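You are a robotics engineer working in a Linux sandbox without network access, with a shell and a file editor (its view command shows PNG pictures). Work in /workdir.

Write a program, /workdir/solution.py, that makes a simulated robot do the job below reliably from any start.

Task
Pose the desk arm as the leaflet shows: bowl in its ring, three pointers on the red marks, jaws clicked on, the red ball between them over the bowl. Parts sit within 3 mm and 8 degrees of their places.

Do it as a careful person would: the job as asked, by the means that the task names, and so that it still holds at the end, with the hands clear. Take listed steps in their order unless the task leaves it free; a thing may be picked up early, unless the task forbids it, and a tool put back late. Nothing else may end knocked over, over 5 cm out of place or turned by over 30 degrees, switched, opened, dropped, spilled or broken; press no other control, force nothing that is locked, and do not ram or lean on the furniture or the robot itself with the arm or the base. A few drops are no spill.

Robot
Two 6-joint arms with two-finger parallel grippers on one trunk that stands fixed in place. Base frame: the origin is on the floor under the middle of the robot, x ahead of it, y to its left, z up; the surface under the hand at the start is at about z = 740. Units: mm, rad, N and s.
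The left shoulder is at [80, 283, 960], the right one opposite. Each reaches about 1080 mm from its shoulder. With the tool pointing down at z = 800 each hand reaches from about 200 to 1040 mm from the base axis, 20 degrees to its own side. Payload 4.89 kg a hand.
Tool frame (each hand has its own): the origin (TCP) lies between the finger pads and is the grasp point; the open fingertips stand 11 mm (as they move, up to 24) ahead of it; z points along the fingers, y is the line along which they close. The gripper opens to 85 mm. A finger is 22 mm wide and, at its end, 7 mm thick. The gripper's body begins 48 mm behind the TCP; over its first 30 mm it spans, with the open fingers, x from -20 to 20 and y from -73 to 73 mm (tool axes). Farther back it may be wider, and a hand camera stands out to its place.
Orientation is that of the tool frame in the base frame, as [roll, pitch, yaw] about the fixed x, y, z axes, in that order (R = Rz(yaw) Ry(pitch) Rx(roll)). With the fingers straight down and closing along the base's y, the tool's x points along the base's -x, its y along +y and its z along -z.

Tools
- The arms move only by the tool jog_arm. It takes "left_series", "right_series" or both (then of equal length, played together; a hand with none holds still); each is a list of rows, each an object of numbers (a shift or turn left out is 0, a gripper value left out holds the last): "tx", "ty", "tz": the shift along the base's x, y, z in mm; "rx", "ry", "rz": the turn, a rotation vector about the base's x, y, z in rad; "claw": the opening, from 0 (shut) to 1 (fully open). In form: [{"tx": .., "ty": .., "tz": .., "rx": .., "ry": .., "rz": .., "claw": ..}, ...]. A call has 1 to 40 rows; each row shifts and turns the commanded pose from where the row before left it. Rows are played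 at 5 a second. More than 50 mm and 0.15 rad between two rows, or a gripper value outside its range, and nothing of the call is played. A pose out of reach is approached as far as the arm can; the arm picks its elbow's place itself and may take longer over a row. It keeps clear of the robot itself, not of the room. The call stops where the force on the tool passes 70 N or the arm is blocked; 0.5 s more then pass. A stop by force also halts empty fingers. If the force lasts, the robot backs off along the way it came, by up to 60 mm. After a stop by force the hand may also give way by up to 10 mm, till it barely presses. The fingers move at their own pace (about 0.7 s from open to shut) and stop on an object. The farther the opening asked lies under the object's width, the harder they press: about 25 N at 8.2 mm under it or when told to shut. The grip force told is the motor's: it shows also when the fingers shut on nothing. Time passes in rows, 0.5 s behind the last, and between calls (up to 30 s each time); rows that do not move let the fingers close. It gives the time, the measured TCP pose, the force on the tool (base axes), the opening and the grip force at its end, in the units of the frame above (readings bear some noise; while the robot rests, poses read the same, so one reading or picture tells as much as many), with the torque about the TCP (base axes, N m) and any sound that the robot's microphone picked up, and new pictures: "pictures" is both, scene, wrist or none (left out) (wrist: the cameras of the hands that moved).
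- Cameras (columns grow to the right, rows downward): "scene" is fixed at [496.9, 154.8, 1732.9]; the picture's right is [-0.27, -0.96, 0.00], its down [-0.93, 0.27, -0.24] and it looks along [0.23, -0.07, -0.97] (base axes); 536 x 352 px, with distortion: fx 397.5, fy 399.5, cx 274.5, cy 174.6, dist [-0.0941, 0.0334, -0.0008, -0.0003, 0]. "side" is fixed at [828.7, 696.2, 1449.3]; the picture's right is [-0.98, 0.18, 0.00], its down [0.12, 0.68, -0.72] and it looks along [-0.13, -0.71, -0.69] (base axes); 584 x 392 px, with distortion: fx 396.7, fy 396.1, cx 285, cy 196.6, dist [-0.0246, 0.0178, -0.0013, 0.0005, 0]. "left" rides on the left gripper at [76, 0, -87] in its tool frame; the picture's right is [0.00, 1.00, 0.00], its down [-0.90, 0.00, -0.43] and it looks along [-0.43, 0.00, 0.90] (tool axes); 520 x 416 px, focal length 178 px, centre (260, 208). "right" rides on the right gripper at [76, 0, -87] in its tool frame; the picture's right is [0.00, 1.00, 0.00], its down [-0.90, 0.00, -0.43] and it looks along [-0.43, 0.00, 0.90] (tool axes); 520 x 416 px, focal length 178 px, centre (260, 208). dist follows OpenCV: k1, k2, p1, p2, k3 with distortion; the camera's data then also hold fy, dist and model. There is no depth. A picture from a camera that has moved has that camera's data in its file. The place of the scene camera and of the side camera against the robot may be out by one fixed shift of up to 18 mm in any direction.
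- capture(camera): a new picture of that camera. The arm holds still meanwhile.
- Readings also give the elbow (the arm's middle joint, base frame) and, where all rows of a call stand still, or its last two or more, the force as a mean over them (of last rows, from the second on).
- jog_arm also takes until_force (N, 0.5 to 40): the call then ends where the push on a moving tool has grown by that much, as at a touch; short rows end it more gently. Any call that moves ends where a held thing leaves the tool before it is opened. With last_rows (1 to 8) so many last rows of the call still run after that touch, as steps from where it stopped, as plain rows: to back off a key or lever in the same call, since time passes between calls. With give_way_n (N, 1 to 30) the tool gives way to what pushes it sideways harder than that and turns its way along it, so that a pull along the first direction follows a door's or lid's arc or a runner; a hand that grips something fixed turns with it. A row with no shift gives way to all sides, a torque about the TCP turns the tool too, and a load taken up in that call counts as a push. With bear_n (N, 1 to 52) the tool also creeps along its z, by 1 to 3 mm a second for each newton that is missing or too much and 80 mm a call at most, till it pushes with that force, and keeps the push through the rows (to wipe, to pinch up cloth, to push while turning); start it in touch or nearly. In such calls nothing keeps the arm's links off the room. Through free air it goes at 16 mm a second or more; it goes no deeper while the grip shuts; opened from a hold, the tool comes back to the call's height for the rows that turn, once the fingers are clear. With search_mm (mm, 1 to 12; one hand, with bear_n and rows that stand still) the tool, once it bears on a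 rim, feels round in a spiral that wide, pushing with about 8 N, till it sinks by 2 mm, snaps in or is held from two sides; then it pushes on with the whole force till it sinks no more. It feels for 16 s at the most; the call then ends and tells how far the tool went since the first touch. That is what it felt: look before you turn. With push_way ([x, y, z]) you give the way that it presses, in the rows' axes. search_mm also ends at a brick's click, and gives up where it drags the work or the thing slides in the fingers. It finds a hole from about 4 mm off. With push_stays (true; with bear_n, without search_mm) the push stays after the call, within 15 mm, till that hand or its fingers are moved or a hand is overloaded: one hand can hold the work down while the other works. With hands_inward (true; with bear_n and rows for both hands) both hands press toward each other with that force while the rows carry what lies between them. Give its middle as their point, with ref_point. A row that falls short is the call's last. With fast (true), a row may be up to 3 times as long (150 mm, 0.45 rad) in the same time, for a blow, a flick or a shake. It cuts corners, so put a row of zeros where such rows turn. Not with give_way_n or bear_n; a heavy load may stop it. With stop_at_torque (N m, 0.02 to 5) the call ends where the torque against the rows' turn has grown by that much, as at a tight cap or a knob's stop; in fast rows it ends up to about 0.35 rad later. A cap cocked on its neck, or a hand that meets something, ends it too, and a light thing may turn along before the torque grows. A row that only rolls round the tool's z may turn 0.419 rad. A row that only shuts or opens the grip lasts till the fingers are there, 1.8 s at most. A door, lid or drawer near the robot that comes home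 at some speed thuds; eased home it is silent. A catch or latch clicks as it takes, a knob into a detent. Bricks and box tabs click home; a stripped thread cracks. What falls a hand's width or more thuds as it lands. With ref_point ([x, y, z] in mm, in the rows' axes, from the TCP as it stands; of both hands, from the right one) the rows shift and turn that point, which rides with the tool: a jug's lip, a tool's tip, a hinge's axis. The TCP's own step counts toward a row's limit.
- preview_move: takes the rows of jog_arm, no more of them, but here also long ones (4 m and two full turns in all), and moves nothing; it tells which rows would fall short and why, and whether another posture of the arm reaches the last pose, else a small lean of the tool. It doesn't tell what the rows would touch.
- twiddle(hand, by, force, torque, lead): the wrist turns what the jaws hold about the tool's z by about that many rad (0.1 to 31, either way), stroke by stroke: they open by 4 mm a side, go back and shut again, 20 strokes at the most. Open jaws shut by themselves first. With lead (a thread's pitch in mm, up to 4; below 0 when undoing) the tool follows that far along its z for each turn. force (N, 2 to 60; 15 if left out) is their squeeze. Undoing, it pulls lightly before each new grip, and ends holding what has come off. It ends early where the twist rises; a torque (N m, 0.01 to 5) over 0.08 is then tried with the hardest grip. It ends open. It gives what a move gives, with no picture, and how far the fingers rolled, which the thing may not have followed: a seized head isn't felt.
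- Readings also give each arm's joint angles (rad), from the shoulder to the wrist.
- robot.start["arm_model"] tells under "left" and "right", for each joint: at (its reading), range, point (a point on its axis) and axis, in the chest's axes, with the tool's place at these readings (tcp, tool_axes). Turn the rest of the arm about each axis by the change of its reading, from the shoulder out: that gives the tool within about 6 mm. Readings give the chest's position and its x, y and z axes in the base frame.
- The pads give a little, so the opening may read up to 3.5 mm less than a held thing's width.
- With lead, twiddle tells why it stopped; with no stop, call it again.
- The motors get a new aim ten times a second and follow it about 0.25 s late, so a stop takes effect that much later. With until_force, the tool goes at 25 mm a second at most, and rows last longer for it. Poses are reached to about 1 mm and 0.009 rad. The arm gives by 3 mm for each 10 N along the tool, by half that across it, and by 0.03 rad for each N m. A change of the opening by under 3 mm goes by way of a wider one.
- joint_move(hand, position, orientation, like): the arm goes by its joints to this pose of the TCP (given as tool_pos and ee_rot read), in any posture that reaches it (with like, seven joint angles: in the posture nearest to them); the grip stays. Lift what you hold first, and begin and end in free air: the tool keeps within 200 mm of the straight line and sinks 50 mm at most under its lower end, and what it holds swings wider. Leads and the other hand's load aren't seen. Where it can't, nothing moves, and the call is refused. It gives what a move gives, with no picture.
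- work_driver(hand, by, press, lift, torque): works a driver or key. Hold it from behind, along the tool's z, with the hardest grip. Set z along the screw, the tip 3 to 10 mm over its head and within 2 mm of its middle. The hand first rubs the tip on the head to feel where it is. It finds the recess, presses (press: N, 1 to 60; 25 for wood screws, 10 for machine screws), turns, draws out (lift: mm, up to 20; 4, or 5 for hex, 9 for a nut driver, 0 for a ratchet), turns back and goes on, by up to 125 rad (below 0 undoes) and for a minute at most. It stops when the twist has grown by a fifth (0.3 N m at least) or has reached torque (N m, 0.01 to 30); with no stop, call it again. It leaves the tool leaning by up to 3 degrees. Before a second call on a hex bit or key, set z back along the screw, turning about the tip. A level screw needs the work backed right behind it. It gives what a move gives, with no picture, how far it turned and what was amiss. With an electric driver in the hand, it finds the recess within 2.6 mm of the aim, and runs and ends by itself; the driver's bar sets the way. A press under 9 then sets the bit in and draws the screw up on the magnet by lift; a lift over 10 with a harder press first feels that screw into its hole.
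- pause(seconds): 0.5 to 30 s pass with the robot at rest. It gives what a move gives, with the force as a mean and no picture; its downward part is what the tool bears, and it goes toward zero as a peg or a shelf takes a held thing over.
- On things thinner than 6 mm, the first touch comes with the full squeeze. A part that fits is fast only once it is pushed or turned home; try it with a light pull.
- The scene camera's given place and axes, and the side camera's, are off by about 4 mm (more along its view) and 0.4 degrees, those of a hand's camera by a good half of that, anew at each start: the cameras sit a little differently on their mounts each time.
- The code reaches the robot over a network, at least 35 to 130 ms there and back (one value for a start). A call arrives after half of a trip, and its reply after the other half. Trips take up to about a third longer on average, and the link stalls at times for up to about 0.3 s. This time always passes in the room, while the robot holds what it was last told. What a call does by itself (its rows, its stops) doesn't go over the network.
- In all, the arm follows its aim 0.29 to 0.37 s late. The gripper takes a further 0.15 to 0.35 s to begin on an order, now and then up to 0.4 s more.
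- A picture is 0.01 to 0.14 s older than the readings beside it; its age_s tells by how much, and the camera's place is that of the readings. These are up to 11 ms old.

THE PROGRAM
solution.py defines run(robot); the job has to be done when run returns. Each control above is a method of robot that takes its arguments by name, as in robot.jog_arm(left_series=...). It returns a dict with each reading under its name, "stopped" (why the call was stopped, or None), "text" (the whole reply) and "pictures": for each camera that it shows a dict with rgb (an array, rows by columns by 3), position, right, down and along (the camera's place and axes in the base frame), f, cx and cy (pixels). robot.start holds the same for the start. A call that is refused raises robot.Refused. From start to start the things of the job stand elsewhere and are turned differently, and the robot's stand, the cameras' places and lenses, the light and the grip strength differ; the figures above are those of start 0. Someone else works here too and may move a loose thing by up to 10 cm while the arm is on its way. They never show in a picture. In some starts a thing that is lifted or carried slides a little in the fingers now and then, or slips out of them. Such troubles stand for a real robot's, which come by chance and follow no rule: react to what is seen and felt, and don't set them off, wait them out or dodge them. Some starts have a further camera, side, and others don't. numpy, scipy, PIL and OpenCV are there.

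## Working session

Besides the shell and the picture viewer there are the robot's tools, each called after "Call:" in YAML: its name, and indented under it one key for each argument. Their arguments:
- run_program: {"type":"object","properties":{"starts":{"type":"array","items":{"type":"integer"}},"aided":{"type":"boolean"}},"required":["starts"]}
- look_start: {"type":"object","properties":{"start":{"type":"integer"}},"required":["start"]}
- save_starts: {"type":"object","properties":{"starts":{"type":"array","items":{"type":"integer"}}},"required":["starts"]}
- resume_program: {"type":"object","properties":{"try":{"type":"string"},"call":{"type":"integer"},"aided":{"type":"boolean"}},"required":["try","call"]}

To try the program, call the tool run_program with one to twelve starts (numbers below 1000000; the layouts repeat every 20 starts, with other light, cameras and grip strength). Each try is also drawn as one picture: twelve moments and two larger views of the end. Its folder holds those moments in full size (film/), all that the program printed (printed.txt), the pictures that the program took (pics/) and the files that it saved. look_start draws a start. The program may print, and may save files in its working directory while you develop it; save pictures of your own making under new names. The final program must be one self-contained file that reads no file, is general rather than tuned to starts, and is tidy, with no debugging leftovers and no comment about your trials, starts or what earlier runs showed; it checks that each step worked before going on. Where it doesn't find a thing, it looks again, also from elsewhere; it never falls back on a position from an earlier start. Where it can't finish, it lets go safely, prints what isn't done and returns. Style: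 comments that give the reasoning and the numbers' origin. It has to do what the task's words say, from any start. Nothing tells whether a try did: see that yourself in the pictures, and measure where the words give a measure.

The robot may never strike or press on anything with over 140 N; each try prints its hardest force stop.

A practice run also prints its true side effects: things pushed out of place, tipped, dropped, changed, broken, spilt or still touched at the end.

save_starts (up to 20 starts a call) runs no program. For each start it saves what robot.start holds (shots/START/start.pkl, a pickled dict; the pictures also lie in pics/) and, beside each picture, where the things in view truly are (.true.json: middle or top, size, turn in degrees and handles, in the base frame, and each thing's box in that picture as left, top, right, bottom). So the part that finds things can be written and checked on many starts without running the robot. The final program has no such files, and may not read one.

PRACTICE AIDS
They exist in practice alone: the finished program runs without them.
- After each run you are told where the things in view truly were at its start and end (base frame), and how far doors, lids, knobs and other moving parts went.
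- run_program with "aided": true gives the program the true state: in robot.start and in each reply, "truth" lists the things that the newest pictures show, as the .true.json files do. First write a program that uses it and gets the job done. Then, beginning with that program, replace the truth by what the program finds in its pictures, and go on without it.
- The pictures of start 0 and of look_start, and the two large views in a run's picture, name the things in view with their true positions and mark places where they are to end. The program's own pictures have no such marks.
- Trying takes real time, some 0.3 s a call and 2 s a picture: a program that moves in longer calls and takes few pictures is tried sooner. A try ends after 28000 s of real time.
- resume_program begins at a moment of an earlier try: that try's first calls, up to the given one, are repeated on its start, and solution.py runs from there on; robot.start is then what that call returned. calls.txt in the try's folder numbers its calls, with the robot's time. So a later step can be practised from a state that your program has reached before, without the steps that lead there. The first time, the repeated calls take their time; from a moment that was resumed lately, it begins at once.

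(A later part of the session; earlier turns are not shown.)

```bash
cd /workdir; ls; ls src old runs | head -100; cat build.sh; wc -l src/*.py
```

```text
D1.pkl
D2.pkl
D3.pkl
D4.pkl
D5.pkl
J1.pkl
build.sh
dev.py
ed.py
geo.py
ik.py
lg.sh
log.txt
mont.py
old
pics
pm.py
queue.txt
runs
shots
sm.sh
solution.py
src
start0
t1.py
t10.py
t11.py
t12.py
t13.py
t14.py
t15.py
t16.py
t17.py
t18.py
t19.py
t2.py
t20.py
t21.py
t22.py
t23.py
t24.py
t25.py
t26.py
t27.py
t28.py
t29.py
t3.py
t30.py
t31.py
t32.py
t33.py
t34.py
t35.py
t36.py
t4.py
t5.py
t6.py
t7.py
t8.py
t9.py
v
vt.py
old:
b_solid0.py
c_tmp.py
d_fit0.py
e1.py
e2.py
e3.py
e4.py
e5.py
e6.py
lib0.py
src_010
src_011
src_012
src_013

runs:
002_start7
003_start7
004_start7
005_start7
006_start7
007_start7
008_start14
008_start5
008_start9
009_start7
010_start11
010_start14
010_start3
010_start8
011_start0
011_start1
011_start10
011_start11
011_start12
011_start13
011_start14
011_start16
011_start19
011_start2
011_start4
011_start6
012_start1
013_start1
013_start10
013_start11
013_start12
013_start14
013_start16
013_start19
013_start2
014_start1
014_start11
014_start12
014_start14
015_start1
016_start12
017_start12
018_start12
019_start12
020_start12
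021_start12
022_start12
023_start12
024_start12
025_start12
026_start12
027_start12
028_start12
029_start12
030_start12
031_start1
031_start11
031_start15
031_start17
031_start18
031_start3
031_start5
031_start7
031_start8
031_start9
032_start100
032_start102
032_start104
032_start106
032_start110
032_start112
032_start113
032_start114
032_start116
032_start117
032_start119
033_start116
034_start116
035_start116
036_start114
037_start114
038_start119
039_start119
#!/bin/bash
cd /workdir; cat src/{a_head,b_solid,c_models,d_fit,e_spot,f_hand,g_job}.py > solution.py
[ "$1" = final ] || cat src/dbg.py $2 >> solution.py
python3 -c "import solution" && wc -l solution.py
   86 src/a_head.py
   90 src/b_solid.py
  104 src/c_models.py
  155 src/d_fit.py
  118 src/dbg.py
   67 src/e_spot.py
  155 src/f_hand.py
  696 src/g_job.py
   10 src/x1.py
    1 src/x2.py
    4 src/x3.py
 1486 total
```

```bash
cd /workdir; cp -r src old/src_014; ./build.sh final; sed -n 1,440p solution.py
```

```text
1353 solution.py
"""Pose the desk arm as its leaflet shows.

The steps keep the leaflet's order: bowl into its ring; upper arm, forearm and turntable to their red
marks; both jaws onto their posts; the red ball onto the jaws' pegs.

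Things are found roughly by colour in pictures from the hand cameras, and then exactly by fitting the
edges of a solid model to those pictures. The same fit calibrates the cameras on the fixed board,
measures what the fingers hold, and checks each step. Lengths are in mm, angles in degrees, poses are
4x4 matrices in the base frame.
"""
import contextlib
import itertools
from collections import namedtuple
from functools import lru_cache, partial
from operator import itemgetter

import cv2
import numpy as np
from scipy.spatial import ConvexHull, cKDTree
from scipy.spatial.transform import Rotation

X, Y, Z = np.eye(3)


class Trouble(Exception):
    """A step did not work out; the message says why."""


# ---------------------------------------------------------------- geometry

def unit(v):
    return np.asarray(v, float) / np.linalg.norm(v)


def shift(x=0.0, y=0.0, z=0.0):
    pose = np.eye(4)
    pose[:3, 3] = x, y, z
    return pose


def turn(axis, degrees=1.0):
    pose = np.eye(4)
    pose[:3, :3] = Rotation.from_rotvec(np.radians(degrees) * np.asarray(axis, float)).as_matrix()
    return pose


def nudge(six):
    """A small change of pose: three shifts and a rotation vector in degrees."""
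    return shift(*six[:3]) @ turn(six[3:])


def inverse(pose):
    return np.linalg.inv(pose)


def apply(pose, points):
    return np.asarray(points, float) @ pose[:3, :3].T + pose[:3, 3]


def heading(vector):
    return np.degrees(np.arctan2(vector[1], vector[0]))


def angle_between(a, b):
    return np.degrees(np.arccos(np.clip(unit(a) @ unit(b), -1, 1)))


def wrap(degrees):
    return (degrees + 180) % 360 - 180


def rotation_between(a, b):
    """The rotation vector, in rad, that turns pose a as b is turned."""
    return Rotation.from_matrix(b[:3, :3] @ a[:3, :3].T).as_rotvec()


def gap(a, b):
    """Distance and angle between two poses."""
    return np.linalg.norm(a[:3, 3] - b[:3, 3]), np.degrees(np.linalg.norm(rotation_between(a, b)))


def moved_to(pose, point):
    """The same orientation at another point."""
    return shift(*point - pose[:3, 3]) @ pose


# ---------------------------------------------------------------- solid models

class Solid:
    """A convex piece of a part, given by its corners.

    edges: "all" (outline and creases), "outline", or "none" for a rough piece that is only in the way.
    """

    def __init__(self, corners, edges="all"):
        self.corners = np.asarray(corners, float)
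        self.edges = edges
        hull = ConvexHull(self.corners)
        self.faces = hull.equations
        self.planes = np.unique(self.faces.round(5), axis=0)
        shared = [(f, g, k) for f, row in enumerate(hull.neighbors) for k, g in enumerate(row) if f < g]
        self.sides = np.array([(f, g) for f, g, _ in shared])
        self.ends = np.array([self.corners[np.delete(hull.simplices[f], k)] for f, _, k in shared])
        bend = np.prod(self.faces[self.sides, :3], axis=1).sum(1)
        # Faces that meet at under 60 degrees are facets of a round surface and show no edge.
        self.crease = (bend < 0.5) & (edges == "all")

    def seen_edges(self, eye):
        facing = (self.faces[:, :3] @ eye + self.faces[:, 3] > 0)[self.sides].sum(1)
        return self.ends[((facing == 1) | (facing == 2) & self.crease) & (self.edges != "none")]

    def hides(self, eye, points):
        """Whether the lines from the eye to the points meet this piece, with a margin if it is rough."""
        outside = self.planes[:, :3] @ eye + self.planes[:, 3] - (1.5 if self.edges == "none" else 0.05)
        rate = (points - eye) @ self.planes[:, :3].T + 1e-9
        cross = -outside / rate
        return np.where(rate < 0, cross, 0).max(1).clip(0) < np.where(rate > 0, cross, 1).min(1).clip(max=1)

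    def clearance(self, points):
        """How far all the points lie beyond one of the faces: never more than their true distance."""
        return (points @ self.planes[:, :3].T + self.planes[:, 3]).min(0).max()


def clearance(solids, pose, scene):
    """A lower bound, up to 20 mm, for the gap between posed solids and a scene: a list of (solids, pose)."""
    least = 20
    for pieces, other in scene:
        there = inverse(other) @ pose
        corners = apply(there, corners_of(solids))
        for b in pieces:
            if b.clearance(corners) < least:
                back = apply(inverse(there), b.corners)
                least = min(least, *(max(a.clearance(back), b.clearance(apply(there, a.corners))) for a in solids))
    return least


def corners_of(solids):
    return np.vstack([solid.corners for solid in solids])


def box(xs, ys, zs, edges="all"):
    return Solid(list(itertools.product(xs, ys, zs)), edges)


def circle(radius, centre=(0, 0), count=48):
    angles = np.linspace(0, 2 * np.pi, count, endpoint=False)
    return np.asarray(centre) + radius * np.column_stack([np.cos(angles), np.sin(angles)])


def slab(outline, zs, edges="all"):
    """An outline in the x-y plane, drawn out along z."""
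    return Solid([(x, y, z) for x, y in outline for z in zs], edges)


def cheek(outline, ys, edges="all"):
    """An outline in the x-z plane, drawn out along y."""
    return Solid([(x, y, z) for x, z in outline for y in ys], edges)


def wedge(angle, tip, foot, width):
    """The outline of a pointer or mark on a dial, with its tip and foot at these radii."""
    along = np.array([np.cos(np.radians(angle)), np.sin(np.radians(angle))])
    across = np.array([-along[1], along[0]]) * width / 2
    return [tip * along, foot * along + across, foot * along - across]


def strap(length, radius):
    """The outline of a link with round ends."""
    return np.vstack([circle(radius, (x, 0), 20) for x in (0, length)])


def lathed(profile, count=40):
    """A body round the z axis, from pairs of height and radius."""
    return Solid([(x, y, z) for z, radius in profile for x, y in circle(radius, count=count)], "outline")


# The sizes below were measured by fitting these solids to close pictures of the kit.
# The board's frame stands on the table under the turntable's axis. A link's frame has x along the
# link and y toward the dials. Pieces that touch are drawn 0.1 mm apart, so both keep their edges.

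TABLE = 740                                # its height, as the task gives it
PLATE = 8                                  # the board's thickness
RING = np.array([-51.4, 192.1, PLATE])     # the middle of the bowl's ring
FOLDED = np.array([-30.0, 0.0, 0.0])       # turntable, upper arm, forearm in the leaflet's first picture
MARKS = np.array([15.0, 45.0, 45.0])       # the same at the red marks
ASIDE = np.array([-30.0, 45.0, 45.0])      # the same, raised but turned away from over the bowl
SEAT = np.array([86.1, 19.0, -7.0])        # where the orange jaw sits on the forearm; the white one is opposite

BOARD = [box((-107.1, 128.6), (-71.7, 251.6), (0, PLATE)),                  # plate
         slab(circle(47.2, RING[:2]), (8.1, 12.5), "outline"),              # ring
         slab(circle(58), (29.4, 31.4)),                                    # dial
         slab(wedge(195, 44.1, 56.6, 13.2), (31.5, 31.6)),                  # its red mark
         box((-30, 30), (-30, 30), (10, 27), "none")]                       # its foot
TURNTABLE = [slab(circle(32.9), (31.5, 39.2)),                              # disc
             slab(wedge(90, 45.7, 31.9, 8.9), (31.9, 35.7)),                # pointer
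             box((-16.1, 16.1), (-15.4, 15.4), (39.3, 83.3)),               # shoulder block
             cheek(circle(30, (0, 70)), (16, 17.1))]                        # dial
UPPER_ARM = [cheek(strap(100, 11.7), (18, 21)), cheek(strap(100, 11.7), (-21, -18)),
             box((45.4, 113.5), (-17.7, 17.7), (-13.4, 13.4)),              # block between the two straps
             cheek(circle(30, (100, 0)), (21.3, 22.4)),                     # dial
             cheek(wedge(90, 23.6, 11.8, 10), (18.5, 20.5))]                # pointer
FOREARM = [cheek(strap(55.3, 11.7), (23, 26)), cheek(strap(55.3, 11.7), (-26, -23)),
           box((36.5, 71.7), (-22.7, 22.7), (-12.8, 12.8)),                 # block between the two straps
           box((71.8, 97.9), (-29.8, 29.8), (-12.4, -7.6)),                 # shelf
           cheek(wedge(90, 23.6, 11.8, 10), (23.3, 25.7)),                  # pointer
           box((82.2, 90), (15.1, 22.9), (-7.5, 3.3), "outline"),           # posts for the jaws
           box((82.2, 90), (-22.9, -15.1), (-7.5, 3.3), "outline")]
# To keep clear of: the table, the balls' tray with the yellow and the green one, and a sloping face
# behind which the leaflet's easel stands.
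SURROUNDINGS = [box((-900, 900), (-900, 900), (-50, 0), "none"), box((78, 122), (285, 435), (0, 4), "none"),
                *(slab(circle(13, (100, y), 12), (4, 31), "none") for y in (310, 410)),
                cheek(((135, 0), (255, 265), (400, 265), (400, 0)), (60, 550), "none")]

BOWL_PROFILE = (0, 31), (12, 43.1), (30, 52.5), (52, 60.3), (75.9, 66.9)    # heights and radii
BOWL = [lathed(BOWL_PROFILE)]
# The same as a shell, for what may fall into it. It is drawn thin: brushed from inside, the light bowl gives way.
BOWL_SHELL = [slab(circle(31, count=12), (0, 3), "none"),
              *(Solid([(x, y, z) for z, radius in tier for inset in (0, 0.5)
                       for x, y in circle(radius - inset, count=24)[[k - 2, k - 1, k]]], "none")
                for tier in (BOWL_PROFILE[:2], BOWL_PROFILE[1:3], BOWL_PROFILE[2:]) for k in range(0, 24, 2))]
BALL_RADIUS = 13
BALL = [lathed([(-13.1 * np.cos(a), 13.1 * np.sin(a)) for a in np.radians(np.arange(5, 180, 10))], 36)]


def jaw(peg_side):
    """Hub, mouth of its square hole, blade and two pegs; the origin is at the hole's lower end."""
    return [box((-10, 10), (-9, 9), (0, 16)),
            box((-4.5, 4.5), (-4.5, 4.5), (16.1, 16.15), "outline"),
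            box((10.1, 58), (-3, 3), (0, 16)),
            *(box((x - 3, x + 3), (3.1 * peg_side, 12.2 * peg_side), (0.1, 6), "outline") for x in (32.6, 51.6))]


def resting(solids, *turns):
    """The poses of a part that lies on the plane z = 0, turned in these ways."""
    return [shift(z=-apply(pose, corners_of(solids))[:, 2].min()) @ pose for pose in turns]


def jaw_rests(peg_side):
    """How a jaw can lie: upright, upside down, on its back, and in two ways on its pegs."""
    return resting(jaw(peg_side), np.eye(4), turn(X, 180), turn(Y, 7) @ turn(X, 90 * peg_side),
                   turn(Y, -5) @ turn(X, -90 * peg_side), turn(Y, 3) @ turn(X, -120 * peg_side))


def desk_arm(board, joints):
    """The three moving links as a scene."""
    turntable = board @ turn(Z, 90 + joints[0])
    upper = turntable @ shift(z=70) @ turn(Y, -joints[1])
    return [(TURNTABLE, turntable), (UPPER_ARM, upper), (FOREARM, upper @ shift(100) @ turn(Y, joints[2]))]


def forearm(board, joints):
    return desk_arm(board, joints)[-1][1]


def fingertip(opening):
    """How far the tips stand ahead of the TCP: on their 57 mm links they swing from 11 mm, open, to 24, shut."""
    return 24.2 - 57 + np.sqrt(57 ** 2 - (opening / 2 - 5.5) ** 2)


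@lru_cache
def gripper(opening):
    """The palm, the fingers and their inner and outer links in the tool's frame."""
    tip, half = fingertip(opening), opening / 2
    finger = ((half, tip), (half + 7.5, tip), (half + 9, tip - 16), (half + 14, tip - 24), (half + 14, tip - 38),
              (half, tip - 38))
    inner = ((half, tip - 38), (half + 15, tip - 38), (half + 15, tip - 50), (20, -80), (3, -75))
    outer = ((half, tip - 38), (half + 24, tip - 38), (half + 32, tip - 46), (67, -70), (67, -90), (40, -100))
    return [box((-20, 20), (-40, 40), (-78, -48), "none"),
            *(Solid([(x, side * y, z) for x in (-width, width) for y, z in outline], "none")
              for width, outline in ((11, finger), (20, inner), (15, outer)) for side in (-1, 1))]


# Out of the camera's sight: the gripper's body, its flange and the camera's housing in the tool's frame,
# and the housings of the robot's wrist, whose axes cross this far behind the TCP (from its arm model).
WRIST_LENGTH = 242
MOUNTING = [slab(circle(44, count=8), (-140, -78), "none"), slab(circle(55, count=8), (-240, -140), "none"),
            box((38, 104), (-24, 24), (-130, -92), "none")]
WRIST = [box((-50, 150), (-175, 175), (-50, 50), "none")]


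# ---------------------------------------------------------------- pictures and model fits

# A right fit finds 0.8 to 1 of its edge points, a wrong one mostly under 0.6.
GOOD_FIT, SURE_FIT = 0.68, 0.85
# How many pixels the rounds of a fit search, for a close guess and for a rough one.
NARROW, WIDE = (3, 2, 2), (12, 8, 6, 4, 3, 2, 2)
SHARE = itemgetter(1)          # of a fit's result


class View:
    """One picture of a hand camera, with the hand's state at that moment."""

    def __init__(self, picture, tool, opening, mount):
        self.rgb = cv2.GaussianBlur(picture["rgb"].astype(np.float32), (0, 0), 0.6)
        self.focal = picture["f"]
        # The given centre counts from the picture's corner, array indices from a pixel's middle.
        self.centre = np.array([picture["cx"], picture["cy"]]) - 0.5
        self.given = np.eye(4)
        self.given[:3] = np.column_stack([picture[k] for k in ("right", "down", "along", "position")])
        self.tool, self.gripper, self.mount = tool, gripper(round(opening, 1)), mount

    @property
    def camera(self):
        """The given camera pose with the hand's calibration applied."""
        return self.given @ nudge(self.mount)

    def project(self, points, camera=None):
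        local = apply(inverse(self.camera if camera is None else camera), points)
        return self.centre + self.focal * local[..., :2] / np.maximum(local[..., 2:], 1e-3)

    def inside(self, pixels, margin=4):
        return ((pixels > margin) & (pixels < np.array(self.rgb.shape[1::-1]) - margin)).all(-1)

    def colours(self, pixels):
        return cv2.remap(self.rgb, pixels.astype(np.float32), None, cv2.INTER_CUBIC,
                         borderMode=cv2.BORDER_REPLICATE)


class Edges:
    """Points on the edges that a scene should show in a view, and where the picture has them.

    A scene is a list of (solids, pose). Only the first `fitted` entries give points; the rest, and
    the gripper, just hide them.
    """

    def __init__(self, view, camera, scene, fitted, reach):
        self.view = view
        pieces = [(k, solid, pose) for k, (solids, pose) in enumerate(scene + [(view.gripper, view.tool)])
                  for solid in solids]
        rows = [self.sample(view, camera, n, *piece) for n, piece in enumerate(pieces) if piece[0] < fitted]
        piece, self.part, self.local, world, self.normal = map(np.concatenate, zip(*rows))
        pixels = view.project(world, camera)
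        keep = np.flatnonzero(view.inside(pixels))
        for n, (_, solid, pose) in enumerate(pieces):
            back = inverse(pose)
            keep = keep[(piece[keep] == n) | ~solid.hides(apply(back, camera[:3, 3]), apply(back, world[keep]))]
        keep = keep[~self.crowded(pixels[keep], self.normal[keep], max(3.2, reach))]
        self.part, self.local, self.normal = self.part[keep], self.local[keep], self.normal[keep]
        self.offset, self.weight = self.search(pixels[keep], reach)
        self.found = pixels[keep] + self.offset[:, None] * self.normal

    @staticmethod
    def sample(view, camera, number, part, solid, pose):
        """Points about 2.5 pixels apart along a piece's edges, with the edges' normals in the picture."""
        ends = solid.seen_edges(apply(inverse(pose), camera[:3, 3]))
        ends = ends[apply(inverse(camera) @ pose, ends)[..., 2].min(1) > 15]
        run = np.diff(view.project(apply(pose, ends), camera), axis=1)[:, 0]
        length = np.linalg.norm(run, axis=1) + 1e-9
        counts = np.minimum(length / 2.5 + 0.7, 150).astype(int)
        edge = np.repeat(np.arange(len(ends)), counts)
        share = (np.arange(len(edge)) - np.repeat(np.cumsum(counts) - counts, counts) + 0.5) / counts[edge]
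        local = ends[edge, 0] + share[:, None] * (ends[edge, 1] - ends[edge, 0])
        normal = (run[:, ::-1] * [1, -1] / length[:, None])[edge]
        return np.full(len(edge), number), np.full(len(edge), part), local, apply(pose, local), normal

    @staticmethod
    def crowded(pixels, normal, radius):
        """Parallel edges within the search's reach get mixed up, and under 3 pixels apart they merge."""
        crowd = np.zeros(len(pixels), bool)
        i, j = cKDTree(pixels).query_pairs(radius, output_type="ndarray").T
        apart = np.abs(((pixels[i] - pixels[j]) * normal[i]).sum(1))
        near = (np.abs((normal[i] * normal[j]).sum(1)) > 0.9) & (apart > 0.8)
        crowd[i[near]] = crowd[j[near]] = True
        return crowd

    def search(self, pixels, reach):
        """The offset of the best colour step along each normal, and a weight for its contrast."""
        if not len(pixels):
            return np.zeros(0), np.zeros(0)
        steps = np.arange(-reach - 1, reach + 1.1, 0.5)
        line = pixels[:, None] + steps[:, None] * self.normal[:, None]
        along = self.normal[:, None, ::-1] * [1, -1]
        colours = sum(self.view.colours(line + k * along) for k in (-1, 0, 1)) / 3
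        slope = np.linalg.norm(colours[:, 2:] - colours[:, :-2], axis=2)
        before, here, after = slope[:, :-2], slope[:, 1:-1], slope[:, 2:]
        peaks = np.where((here >= before) & (here > after), here, 0)
        best = np.argmax(np.sqrt(peaks) * np.exp(-(steps[2:-2] / reach) ** 2), axis=1)
        before, here, after, peak = (a[np.arange(len(best)), best] for a in (before, here, after, peaks))
        fine = 0.25 * (after - before) / np.maximum(2 * here - before - after, 1e-6)
        # Grain and soft shadows give steps of up to 4 grey levels a pixel; from 16 on an edge is clear.
        return steps[2:-2][best] + fine.clip(-0.25, 0.25), ((peak - 4) / 12).clip(0, 1)

    def misses(self, camera, scene):
        """How far, in pixels, the scene's edges lie from those found."""
        poses = np.array([pose for _, pose in scene])[self.part]
        world = np.einsum("nij,nj->ni", poses[:, :3, :3], self.local) + poses[:, :3, 3]
        return ((self.view.project(world, camera) - self.found) * self.normal).sum(1)


def fit(views, scene, guess, spread, hiding=(), reaches=(6, 4, 2.5, 2, 2), camera=None):
    """Adjust the numbers `guess` till the edges of scene(numbers) lie on those in the views.

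    spread is how far each number may plausibly be off, reaches how many pixels each round searches.
    With camera(view, numbers), the numbers may also move the cameras. Returns the numbers and the
    share of the model's edge points that found an edge within a pixel.
    """
    guess, spread, hiding = np.array(guess, float), np.array(spread, float), list(hiding)
    camera = camera or (lambda view, numbers: view.camera)

    def look(numbers, reach):
        parts = scene(numbers)
        return [Edges(view, camera(view, numbers), parts + hiding, len(parts), reach) for view in views]

    def misses(numbers):
        parts = scene(numbers)
        return np.concatenate([e.misses(camera(e.view, numbers), parts) for e in edges])

    numbers = guess.copy()
    for reach in reaches:
        edges = look(numbers, reach)
        contrast = np.concatenate([e.weight for e in edges])
        miss = misses(numbers)
        slopes = np.column_stack([(misses(numbers + d) - miss) / 0.01 for d in 0.01 * np.eye(len(guess))])
        # Weighted least squares, in which points far from the consensus count less and less.
        step = np.zeros(len(guess))
        for scale in (reach / 2, reach / 3, reach / 4, reach / 4):
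            weight = contrast / (1 + ((miss + slopes @ step) / scale) ** 2) ** 2
            normal = slopes.T @ (weight[:, None] * slopes) + np.diag(spread ** -2)
            step = -np.linalg.solve(normal, slopes.T @ (weight * miss) + (numbers - guess) / spread ** 2)
        numbers += step
    hits = np.concatenate([(np.abs(e.offset) < 1) & (e.weight > 0.15) for e in look(numbers, 2)])
    return numbers, hits.sum() / max(len(hits), 20)


def best_fit(fits):
    """The best of a lazy series of results with their shares; a sure one ends the series."""
    best = None, 0
    for result, share in fits:
        if share > best[1]:
            best = result, share
        if share > SURE_FIT:
            break
    return best


# ---------------------------------------------------------------- finding things by colour and shape

def paleness(rgb):
    """High on white and on the warm grey plate; as low on black and on strong colours as on the bluish
    table. A camera's colour cast only adds a constant to it."""
```

```bash
cd /workdir; cat src/e_spot.py src/f_hand.py
```

```text
# ---------------------------------------------------------------- finding things by colour and shape

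def paleness(rgb):
    """High on white and on the warm grey plate; as low on black and on strong colours as on the bluish
    table. A camera's colour cast only adds a constant to it."""
    pale = np.log(rgb[..., 0] + 10) - 0.75 * np.log(rgb[..., 2] + 10)
    return np.where(rgb.min(-1) > 0.55 * rgb.max(-1), pale, np.percentile(pale, 35))


def tint(hue, width):
    """A measure that is high where a picture has a strong colour of about this hue."""
    def likeness(rgb):
        hsv = cv2.cvtColor(rgb, cv2.COLOR_RGB2HSV)
        return hsv[..., 1] ** 2 * np.exp(-(wrap(hsv[..., 0] - hue) / width) ** 2) * (hsv[..., 2] > 35)
    return likeness


class Thing:
    """A part to be found.

    shades: how high `measure` is on each of its solids, where the table has 0. height: the level of
    what is seen from above. rests: how it may lie on a surface. pitch: mm to a pixel of the search.
    turns: 1 for each of its axes about which a turn shows. shell: its solids as an obstacle.
    """

    def __init__(self, name, solids, measure, shades, height, rests=(np.eye(4),), yaw_step=360, pitch=1.5,
                 turns=(1, 1, 1), shell=None):
        self.name, self.solids, self.measure, self.shades = name, solids, measure, shades
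        self.height, self.rests, self.yaw_step, self.pitch = height, rests, yaw_step, pitch
        self.freedom, self.shell = np.r_[1, 1, 1, turns].clip(1e-3), shell or solids
        self.pose = None
        self.missed = []           # the grips that have failed since it was last picked up

    def stencil(self, pose):
        """The thing from above, and a mask for the band along its edges; both centred on the origin."""
        corners = [apply(pose, solid.corners) for solid in self.solids]
        half = int(max(np.abs(c[:, :2]).max() for c in corners) / self.pitch) + 6
        shape = np.zeros((2 * half + 1, 2 * half + 1), np.float32)
        for points, shade in sorted(zip(corners, self.shades), key=lambda pair: pair[0][:, 2].max()):
            outline = cv2.convexHull(np.int32(16 * (points[:, :2] / self.pitch + half)))
            cv2.fillConvexPoly(shape, outline, shade, shift=4)
        mask = np.float32(cv2.morphologyEx(shape, cv2.MORPH_GRADIENT, np.ones((9, 9))) > 0)
        shape = cv2.GaussianBlur(shape, (0, 0), 0.8)
        shape = mask * (shape - np.average(shape, weights=mask))
        return shape / np.sqrt((shape ** 2).sum() * mask.sum()), mask / mask.sum()

    def spot(self, view, centre, radius, rest):
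        """Likely poses within a square on the table, best first, by correlation with its stencil."""
        steps = np.arange(-radius, radius, self.pitch)
        xs, ys = np.meshgrid(centre[0] + steps, centre[1] + steps)
        pixels = view.project(np.dstack([xs, ys, np.full_like(xs, TABLE + self.height)]))
        seen = view.inside(pixels, 0)
        top = self.measure(view.colours(pixels).clip(0, 255))
        top = np.where(seen, top, np.percentile(top, 35)).astype(np.float32)
        poses = [turn(Z, yaw) @ rest for yaw in range(0, 360, self.yaw_step)]
        best, which = np.zeros(top.shape), np.zeros(top.shape, int)
        for n, (shape, mask) in enumerate(map(self.stencil, poses)):
            variance = cv2.filter2D(top ** 2, -1, mask) - cv2.filter2D(top, -1, mask) ** 2
            # The added 0.05 keeps faint shadows on the bare table from scoring.
            score = seen * cv2.filter2D(top, -1, shape) / np.sqrt(variance + 0.05 ** 2)
            which[score > best] = n
            best = np.maximum(best, score)
        peaks = np.argwhere((best > 0.4) & (best == cv2.dilate(best, np.ones((25, 25)))))
        peaks = peaks[np.argsort(-best[tuple(peaks.T)])]
        return [shift(xs[r, c], ys[r, c], TABLE) @ poses[which[r, c]] for r, c in peaks]


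# ---------------------------------------------------------------- the robot's hands

DOWN = turn(Y, 180)            # fingers down, closing along y, the camera on the robot's side
CAMERA = (76, 0, -87)          # the hand camera in the tool frame
FULL_OPENING = 85
SHIFTS, TURNS = ("tx", "ty", "tz"), ("rx", "ry", "rz")


def tool_pose(point, yaw=0.0, lean=0.0):
    """Fingers down at a point, the camera looking along yaw; lean tips the fingers that way too."""
    return shift(*point) @ turn(Z, yaw) @ turn(Y, -lean) @ DOWN


def pinch(point, width, yaw=0.0, lean=0.0):
    """The tool pose whose fingertips end at a point when they hold something of this width."""
    return tool_pose(point, yaw, lean) @ shift(z=-fingertip(width))


def viewpoint(target, yaw, lean, distance):
    """The tool pose whose camera is `distance` from the target and has it clear of the fingers."""
    return tool_pose(target, yaw, lean) @ shift(z=-distance) @ shift(*np.negative(CAMERA))


class Link:
    """The robot and its latest readings; not every reply brings all of them."""

    def __init__(self, robot):
        self.robot, self.readings, self.heard = robot, dict(robot.start), ""

    def call(self, control, **arguments):
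        try:
            reply = getattr(self.robot, control)(**arguments)
        except self.robot.Refused as refusal:
            raise Trouble(f"{control} was refused: {refusal}") from None
        self.readings.update(reply)
        self.heard += "".join(line for line in reply["text"].splitlines() if line.startswith("heard"))
        return reply


class Hand:
    """One of the robot's arms, with its gripper and camera."""

    def __init__(self, link, side):
        self.link, self.side = link, side
        self.sign = 1 if side == "left" else -1
        # The arm's plane stands about 140 mm outside the given shoulder, as the elbow's readings show.
        self.shoulder = np.array([60, 420 * self.sign, 960])
        self.mount = np.zeros(6)       # the camera's calibration, shared with all its views
        self.board = None              # where this hand finds the board; the hands differ by a millimetre

    def reading(self, name):
        return np.array(self.link.readings[f"{self.side}_{name}"], float)

    @property
    def pose(self):
        pose = shift(*self.reading("tool_pos"))
        pose[:3, :3] = Rotation.from_euler("xyz", self.reading("ee_rot")).as_matrix()
        return pose

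    @property
    def opening(self):
        return float(self.reading("opening"))

    def roll(self, pose):
        """The turn about the vertical, counted without passing the wrist's stop behind the hand."""
        middle = -20 * self.sign
        (a, b), (c, d) = (pose @ inverse(DOWN))[:2, :2]
        return middle + wrap(heading((a + d, c - b)) - middle)

    def arm(self, pose):
        """The line from the shoulder to the wrist, for the tool at this pose."""
        return apply(pose, (0, 0, -WRIST_LENGTH)) - self.shoulder

    def shape(self, pose, opening):
        """The hand at a pose as a scene. The wrist's housings lie toward the shoulder, however the tool rolls."""
        wrist = pose @ shift(z=-WRIST_LENGTH)
        across = unit(np.cross(Z, self.arm(pose)))
        back = unit(np.cross(across, pose[:3, 2]))
        wrist[:3, :3] = np.column_stack([back, across, np.cross(back, across)])
        return [(gripper(round(opening, 1)) + MOUNTING, pose), (WRIST, wrist)]

    def stages(self, way, step, degrees):
        """Poses at most `step` mm and `degrees` apart on the straight lines through a list of poses."""
        stages = way[:1]
        for start, goal in zip(way, way[1:]):
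            roll = self.roll(goal) - self.roll(start)
            tilt = np.degrees(rotation_between(start, turn(Z, -roll) @ goal))
            count = 1 + int(max(gap(start, goal)[0] / step, (abs(roll) + np.linalg.norm(tilt)) / degrees))
            stages += [moved_to(turn(Z, roll * t) @ turn(tilt, t) @ start, (1 - t) * start[:3, 3] + t * goal[:3, 3])
                       for t in np.linspace(0, 1, count + 1)[1:]]
        return stages

    def rows(self, poses, step, degrees=7.5):
        """Rows that lead from here through the poses; a row may have 50 mm and 8.6 degrees at most."""
        stages = self.stages([self.pose, *poses], step, degrees)
        return [dict(zip(SHIFTS + TURNS, map(float, np.r_[b[:3, 3] - a[:3, 3], rotation_between(a, b)])))
                for a, b in zip(stages, stages[1:])]

    def play(self, rows, **options):
        """Play rows, and two still ones so that the readings settle. Returns why it stopped, if it did."""
        rows = rows + [{}, {}]
        for first in range(0, len(rows), 40):
            reply = self.link.call("jog_arm", **{f"{self.side}_series": rows[first:first + 40]}, **options)
            if reply["stopped"]:
                return reply["stopped"]
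        return None

    def move(self, *poses, step=40, **options):
        """Go through the poses in straight lines, and check that the hand has arrived."""
        stopped = self.play(self.rows(poses, step), **options)
        distance, angle = gap(self.pose, poses[-1])
        if stopped or distance > 12 or angle > 5:
            raise Trouble(f"the {self.side} hand ended {distance:.0f} mm from its aim: {stopped or 'out of reach'}")

    def slide(self, way, **options):
        """One small shift. Returns why it stopped, if it did."""
        return self.play([dict(zip(SHIFTS, map(float, way)))], **options)

    def settle(self, pose, within=0.4):
        """Take out the millimetre or so that friction in the robot's joints leaves after a move."""
        for _ in range(5):
            miss = pose[:3, 3] - self.pose[:3, 3]
            if np.linalg.norm(miss) < within:
                return
            self.slide(0.7 * miss)

    def raised(self, pose, height, slant):
        """The pose raised to a height over the table, if it is lower, and drawn in by `slant` times the rise."""
        rise = max(0, TABLE + height - pose[2, 3])
        return shift(*slant * rise * unit((self.shoulder - pose[:3, 3])[:2]), rise) @ pose

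    def reaches(self, *poses):
        """The preview passes poses that the stretched arm misses by a centimetre, so ask for 18 mm more."""
        farther = [shift(*18 * unit(self.arm(pose))) @ pose for pose in poses]
        try:
            reply = self.link.call("preview_move", **{f"{self.side}_series": self.rows(farther, 400, 60)})
        except Trouble:
            return False
        return "every row is in reach" in reply["text"]

    def grip(self, opening):
        """Open to this width, or with 0 squeeze. Returns the width that the fingers stopped at."""
        self.play([{"claw": opening / FULL_OPENING}])
        return self.opening

    def force(self):
        """The force on the resting tool as a mean, since one reading has 0.5 N of noise."""
        self.play([{}] * 4)
        return self.reading("force")

    def look(self):
        picture = self.link.call("capture", camera=self.side)["pictures"][self.side]
        return View(picture, self.pose, self.opening, self.mount)
```

```bash
cd /workdir; sed -n 1,350p src/g_job.py
```

```text
# ---------------------------------------------------------------- what is known of the bench

# Camera yaw and lean for a close look at a part, in the order of choice.
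LOOKS = ((0, 30), (-90, 0), (0, 0), (60, 30), (-90, 30), (90, 0), (-45, 15), (0, 18), (-75, 18), (150, 0),
         (-150, 0), (-150, 30), (120, 30))


class Bench:
    """The board, the desk arm and the loose parts, and the ways of looking at them."""

    def __init__(self, robot):
        self.link = Link(robot)
        self.left, self.right = Hand(self.link, "left"), Hand(self.link, "right")
        self.hand = self.right
        # On the colour circle the bowl's blue is at 225 degrees, orange at 22 and red at 355.
        # Tipped over, the bowl lies on its wall, which slopes by 27 degrees at the height of its weight.
        self.bowl = Thing("bowl", BOWL, tint(225, 20), (1,), 70, resting(BOWL, np.eye(4), turn(Y, 63)), yaw_step=10,
                          pitch=3, turns=(1, 1, 0), shell=BOWL_SHELL)
        self.orange = Thing("orange jaw", jaw(-1), tint(22, 12), (1, 0, 1, 0, 0), 16, jaw_rests(-1), yaw_step=6)
        self.white = Thing("white jaw", jaw(1), paleness, (1, 0, 1, -0.2, -0.2), 16, jaw_rests(1), yaw_step=6)
        self.ball = Thing("red ball", BALL, tint(355, 12), (1,), 17, [shift(z=BALL_RADIUS)], turns=(0, 0, 0))
        self.joints = FOLDED.copy()
        self.measured_by = None    # the hand that has measured the joints since the desk arm was last touched
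        self.riders = set()        # the parts that ride on the forearm
        self.held = None           # the part in the fingers
        self.in_hand = np.eye(4)   # its pose in the tool frame

    @property
    def board(self):
        return self.hand.board

    def place(self, thing, joints=None):
        """Where a part belongs, as the desk arm stands now or at these joints."""
        if thing is self.bowl:
            return self.board @ shift(*RING)
        link = forearm(self.board, self.joints if joints is None else joints)
        if thing is self.ball:
            # Midway between the jaws and their pegs, it rests on the four pegs' corners.
            return link @ shift(SEAT[0] + 42.1, 0, SEAT[2] + 15.4)
        return link @ shift(*SEAT * (1, 1 if thing is self.orange else -1, 1))

    def parts(self, but=None):
        """The loose parts that have been found and are not in the fingers, as a scene."""
        return [(thing.shell, self.place(thing) if thing in self.riders else thing.pose)
                for thing in (self.bowl, self.orange, self.white, self.ball)
                if thing.pose is not None and thing not in (but, self.held)]

    def scene(self, but=None):
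        return [(BOARD, self.board)] + desk_arm(self.board, self.joints) + self.parts(but)

    def room(self, pose, opening, but=None):
        """The gap between the hand at this pose, with what it holds, and everything known."""
        obstacles = self.scene(but) + [(SURROUNDINGS, self.board)]
        load = [(self.held.solids, pose @ self.in_hand)] if self.held else []
        return min(clearance(*piece, obstacles) for piece in self.hand.shape(pose, opening) + load)

    def free(self, way, opening, spare):
        """Whether a way has `spare` mm of room all along, or about as much as at its ends."""
        needed = max(0, min(spare, *(self.room(end, opening) - 1 for end in (way[0], way[-1]))))
        return all(self.room(pose, opening) >= needed for pose in self.hand.stages(way, 20, 10))

    def route(self, goal, *then):
        """A way up, across and down for the empty hand, or None if that or the poses after it are out of reach.

        Low and slanting ways spare the arm's reach. At 120 mm the fingertips pass over the bowl, at 225
        over the raised desk arm.
        """
        hand = self.hand
        for height, slant in ((120, 0.5), (120, 0), (225, 0.5), (225, 0)):
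            way = [hand.raised(pose, height, slant) for pose in (hand.pose, goal)] + [goal]
            if self.board is None or (height, slant) == (225, 0) or self.free([hand.pose] + way, hand.opening, 18):
                return way if hand.reaches(*way[1:], *then) else None

    def park(self):
        """Take the hand up and back to its own side, away from the work and from the other hand."""
        aside = tool_pose((340, 560 * self.hand.sign, TABLE + 290))
        self.hand.move(*self.route(aside) or [self.hand.raised(self.hand.pose, 225, 0.5), aside])

    def look_at(self, target, distances, ways, count, thing=None):
        """Pictures of a point from the first `count` stands that are free; ways are yaws and leans on the board.

        If the point lies on a thing, nothing else may stand in the line of sight.
        """
        hand, views = self.hand, []
        screens = [(solid, inverse(pose)) for solids, pose in self.scene(thing) for solid in solids if thing]
        for distance, (yaw, lean) in itertools.product(distances, ways):
            if len(views) == count:
                break
            pose = viewpoint(target, heading(self.board[:, 0]) + yaw, lean, distance)
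            eye = apply(pose, CAMERA)
            if (not any(solid.hides(apply(back, eye), apply(back, [target])) for solid, back in screens)
                    and all(self.room(shift(z=z) @ pose, hand.opening) > 15 for z in (0, 35, 70, 110))
                    and (way := self.route(pose))):
                hand.move(*way)
                views.append(hand.look())
        return views

    def overviews(self, y):
        """Pictures of the table from high up, one by one; each shows about 550 by 1100 mm of it."""
        for x, aside, lean in ((610, 0, 8), (520, -120, 0), (760, 100, 20), (640, 250, 8), (640, -250, 8)):
            if way := self.route(viewpoint((x, y + aside, TABLE), 0, lean, 480)):
                self.hand.move(*way)
                yield self.hand.look()

    def use(self, hand):
        """Work with this hand from now on; the other one waits out of the way."""
        if hand is not self.hand:
            self.park()
            self.hand = hand

    def surveyed(self):
        return self.left.board is not None and self.right.board is not None

    def survey(self):
        """Find the board with one more hand. Both do it first, while the board is bare and the desk arm low."""
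        known = [] if self.left.board is None else [self.left.board]
        self.use(self.right if known else self.left)
        self.hand.grip(40)
        if not any(map(self.calibrate, itertools.chain(known, self.board_guesses()))):
            raise Trouble("the board was not found")

    def board_guesses(self):
        """Rough poses of the board: a pale plate with a dark ring and dial, anywhere in reach and at any turn."""
        stencil = BOARD[:2] + [slab(circle(41, RING[:2]), (12, 13))]
        plate = Thing("board", stencil, paleness, (1, 0.2, 1), PLATE, yaw_step=3, pitch=4)

        def refine(view, guess):
            numbers, share = fit([view], lambda n: [(BOARD, guess @ shift(*n[:2]) @ turn(Z, n[2]))],
                                 (0, 0, 0), (10, 10, 3), desk_arm(guess, self.joints))
            return guess @ shift(*numbers[:2]) @ turn(Z, numbers[2]), share

        for view in self.overviews(-30):
            guesses = plate.spot(view, (700, -50), 480, np.eye(4))[:3]
            board, share = best_fit(refine(view, guess) for guess in guesses)
            # From so far off, and before the camera is calibrated, a slightly poorer fit has to do.
            if share > 0.62:
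                yield board

    def calibrate(self, guess):
        """Fit the camera's mount, the board and the joints together. Views from all round part the
        mount's sideways error from the board's place; upright and leaning ones its depth from the height."""
        def scene(numbers):
            board = guess @ shift(*numbers[6:9]) @ turn(Z, numbers[9])
            return [(BOARD, board)] + desk_arm(board, numbers[10:])

        hand, middle, share = self.hand, apply(guess, (10, 90, 40)), 0
        stands = ((250, [(0, 0), (0, 12), (0, 24)]), (190, [(-30, 40), (-10, 35), (10, 30)]),
                  (200, [(-110, 5), (-80, 10), (-60, 20), (-100, 25)]),
                  (200, [(110, 5), (80, 10), (60, 20), (100, 25)]), (190, [(45, 35), (20, 35)]))
        hand.board = guess
        try:
            views = [view for distance, ways in stands for view in self.look_at(middle, [distance], ways, 1)]
        finally:
            hand.board = None
        if len(views) >= 3:
            # The numbers: six for the mount, the board's x, y, z and turn, and the three joints.
            numbers, share = fit(views, scene, np.r_[np.zeros(10), self.joints],
                                 [4] * 3 + [0.5] * 3 + [8, 8, 1, 2] + [3] * 3, (), WIDE,
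                                 lambda view, numbers: view.given @ nudge(numbers[:6]))
        if share > GOOD_FIT:
            hand.mount[:], hand.board, self.joints = numbers[:6], scene(numbers)[0][1], numbers[10:]
        return share > GOOD_FIT

    def read_joints(self, views):
        """Fit the joints to the views. If the arm is not near where it should be, search for it link by link."""
        hiding = [(BOARD, self.board)] + self.parts()
        if self.held:
            hiding.append((self.held.solids, self.hand.pose @ self.in_hand))

        def fit_links(count, start):
            return fit(views, lambda n: desk_arm(self.board, n)[:count], start, [5] * 3, hiding, WIDE)

        joints, share = fit_links(3, self.joints)
        if share < GOOD_FIT or np.abs(joints - self.joints).max() > 4:
            # No joint has more than 45 degrees to go, and a wide fit draws in from 4 degrees off.
            found, offsets = self.joints, sorted(range(-48, 49, 8), key=abs)
            for count, joint in enumerate(np.eye(3), 1):
                fits = [fit_links(count, found + offset * joint) for offset in offsets]
                found, found_share = max(fits, key=SHARE)
            if found_share > max(share, GOOD_FIT):
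                joints, share = found, found_share
        if share < 0.6:
            raise Trouble("the desk arm was not made out")
        self.joints = joints

    def measure_joints(self):
        """The shoulder and elbow show best from the dials' side, the turntable from above."""
        if self.measured_by is self.hand:
            return
        middle, across = apply(forearm(self.board, self.joints), (10, 0, 0)), self.joints[0]
        side = [(across + yaw, lean) for lean in (50, 35) for yaw in (0, -25, 25)]
        top = [(across + yaw * self.hand.sign, lean) for lean in (0, 15, 28) for yaw in (-90, 0, -45)]
        views = self.look_at(middle, (180, 220), side, 1) + self.look_at(middle, (170, 210), top, 1)
        if not views:
            raise Trouble("there is no way to look at the desk arm")
        self.read_joints(views)
        self.measured_by = self.hand

    def floor(self, point):
        """The height over the table of what a part would lie on at a point: bowl, plate or table."""
        if self.bowl.pose is not None and np.linalg.norm((point - self.bowl.pose[:3, 3])[:2]) < 45:
            return self.bowl.pose[2, 3] - TABLE + 6
        return PLATE * (BOARD[0].clearance(apply(inverse(self.board), [(*point[:2], TABLE + PLATE / 2)])) < 0)

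    def spot(self, thing, view, centre, radius, rest):
        """The two likeliest poses of a part in a view, slid along the line of sight onto their floors."""
        poses = []
        for pose in thing.spot(view, centre, radius, rest):
            middle = apply(pose, corners_of(thing.solids).mean(0))
            sight = view.camera[:3, 3] - middle
            # What seems to lie farther off than the leaflet's foot is printed on it.
            if apply(inverse(self.board), middle)[0] < 260:
                poses.append(shift(*sight * self.floor(middle) / sight[2]) @ pose)
        return poses[:2]

    def fit_thing(self, thing, views, guess, spread, reaches):
        """The pose of a part near a guess, free by `spread` along and about its own axes, and the share."""
        numbers, share = fit(views, lambda n: [(thing.solids, guess @ nudge(n))], np.zeros(6),
                             spread * thing.freedom, self.scene(but=thing), reaches)
        return guess @ nudge(numbers), share

    def examine(self, thing, guess, again=True):
        """Two close looks at where a part is thought to be. Sets its pose, and tells whether it is there."""
        thing.pose = guess
        middle = apply(guess, corners_of(thing.solids).mean(0))
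        views = self.look_at(middle + 4 * Z, (240, 300) if thing is self.bowl else (140, 190, 240), LOOKS, 2, thing)
        thing.pose = None
        # The search is 160 mm wide to each side, since the part may have been moved by 100.
        spotted = (pose for rest in thing.rests for view in views[::-1]
                   for pose in self.spot(thing, view, middle, 160, rest))
        starts = itertools.chain([guess], spotted) if len(views) == 2 else ()
        spread = 6, 6, 4, 4, 4, 6
        pose, share = best_fit(self.fit_thing(thing, views, start, spread, reaches)
                               for start in starts for reaches in (WIDE[1:], NARROW))
        if share > 0.5 and thing in (self.orange, self.white):
            # Rolled by half a turn, a jaw shows the same edges but for its pegs. So both ways fit; the right
            # one does better, by a tenth or so.
            both = pose, pose @ shift(z=16) @ turn(X, 180)
            pose, share = max((self.fit_thing(thing, views, start, spread, NARROW) for start in both), key=SHARE)
        # A doubtful fit, or one far from where the camera was aimed, gets a better look.
        if share > 0.5 and again and (share < GOOD_FIT or gap(pose, guess)[0] > 40):
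            return self.examine(thing, pose, again=False)
        if share > GOOD_FIT:
            thing.pose = pose
        return share > GOOD_FIT

    def find(self, thing):
        """Look where a part was last, then where it would have fallen from there, then over the whole table."""
        last, thing.pose = thing.pose, None
        if last is not None:
            fall = last[2, 3] - TABLE - self.floor(last[:3, 3])
            if self.examine(thing, last) or fall > 50 and self.examine(thing, shift(z=8 - fall) @ last):
                return
        # The search is 900 mm wide; it centres on the board's right end for the bowl, its left one for the rest.
        centre = apply(self.board, (-60, -100 if thing is self.bowl else 250, 0))
        for view in self.overviews(centre[1]):
            if any(self.examine(thing, guess) for guess in self.spot(thing, view, centre, 450, thing.rests[0])):
                return
        raise Trouble(f"the {thing.name} was not found")


# ---------------------------------------------------------------- handling the loose parts

# A way to hold a part: the tool's pose on it, its width between the pads, the pose to bring it to, and by
# how much the width may read otherwise; the pads' give alone makes up to 3.5 mm.
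Hold = namedtuple("Hold", "grip width goal slack", defaults=[3.5])
RETREAT = 50                   # how far the opened hand draws back along its fingers
# In the board's frame: a spot beyond the bowl where a carried jaw has room to turn, and spots to put a part down.
STATION = (-88, 328)
SPOTS = ((-88, 355), (-170, 340), (-10, 355), (-90, 430), (-200, 240), (-180, 430))


class Handling(Bench):
    """Picking parts up, carrying them and setting them down."""

    def __init__(self, robot):
        super().__init__(robot)
        self.trail = []            # the tool poses by which the held part has come

    def check_still_there(self, thing):
        """Someone may have moved the part since it was found."""
        pose, share = self.fit_thing(thing, [self.hand.look()], thing.pose, (1, 1, 0.5, 0.3, 0.3, 1), (4, 2, 2))
        if share < 0.5 or gap(pose, thing.pose)[0] > 2.5:
            raise Trouble(f"the {thing.name} is no longer where it was seen")

    def pick(self, thing, holds):
        """Take a part with the first hold that is free and in reach, here and at its goal. Returns it, or None."""
        hand = self.hand
        # A grip that has failed twice is given up.
        holds = [hold for hold in holds if sum(max(gap(hold.grip, grip)) < 3 for grip in thing.missed) < 2]
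        # First with 6 mm of play on each side of the part and a safe margin, then in a tight corner with less.
        for (margin, play), hold in itertools.product(((1.5, 12), (0.4, 7)), holds):
            down, opening = thing.pose @ hold.grip, max(hold.width + play, 26)
            above = down @ shift(z=-45)
            descent = down, down @ shift(z=-20), above, shift(z=40) @ above
            if (all(self.room(pose, opening, but=thing) > margin for pose in descent)
                    and self.room(hold.goal @ hold.grip, hold.width + 7, but=thing) > 0.3
                    and (way := self.route(above, down, hold.goal @ hold.grip @ shift(z=-RETREAT)))):
                break
        else:
            return None
        hand.grip(opening)
        hand.move(*way)
        self.check_still_there(thing)
        thing.missed.append(hold.grip)
        hand.move(down, step=5, until_force=4)
        self.check_still_there(thing)
        hand.settle(down)
        if abs(hand.grip(0) - hold.width) > hold.slack:
            raise Trouble(f"the fingers shut to {hand.opening:.0f} mm on the {thing.name}")
        thing.missed.clear()
        self.held, self.in_hand, self.trail = thing, inverse(hand.pose) @ thing.pose, [hand.pose]
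        return hold

    def check_hold(self):
        """Measure how the part sits in the fingers: it may have slid along the pads or swung between them."""
        thing, view = self.held, self.hand.look()
        if self.hand.opening < 1.5:
            raise Trouble(f"the {thing.name} has left the fingers")
        # It swings about the pads' middle, and its weight draws it mostly out along the fingers.
        pads = self.hand.pose @ shift(z=16)
        starts = [(x, 0, z, 0, 0, 0) for x, z in ((0, 0), (0, 5), (5, 0), (-5, 0), (0, 12))]
        if thing is self.ball:
            spread = 4, 0.5, 4, 0.01, 0.01, 0.01
        else:
            spread = (4, 1, 4, 4, 8, 3) if thing is self.bowl else (4, 0.5, 4, 0.5, 8, 0.5)
            starts += [(0, 0, 0, 0, swing, 0) for swing in (10, -10, 22, -22)]

        def pose(numbers):
            return pads @ nudge(numbers) @ shift(z=-16) @ self.in_hand

        numbers, share = best_fit(fit([view], lambda n: [(thing.solids, pose(n))], start, spread, self.scene(), reaches)
                                  for start in starts for reaches in (WIDE[1:], NARROW))
        if share < GOOD_FIT:
            raise Trouble(f"the {thing.name} does not sit right in the fingers")
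        self.in_hand = inverse(self.hand.pose) @ pose(numbers)

    def holding_at(self, pose):
        """The tool pose that puts the held part at this pose."""
        return pose @ inverse(self.in_hand)

    def carry(self, *poses):
        """Take the held part through these poses, gently: at 125 mm a second."""
        way = [self.holding_at(pose) for pose in poses]
        self.hand.move(*way, step=25)
        self.trail += way

    def bring(self, goal, detours):
        """Carry the held part to a goal as low as there is room, so that it would not fall far.
```

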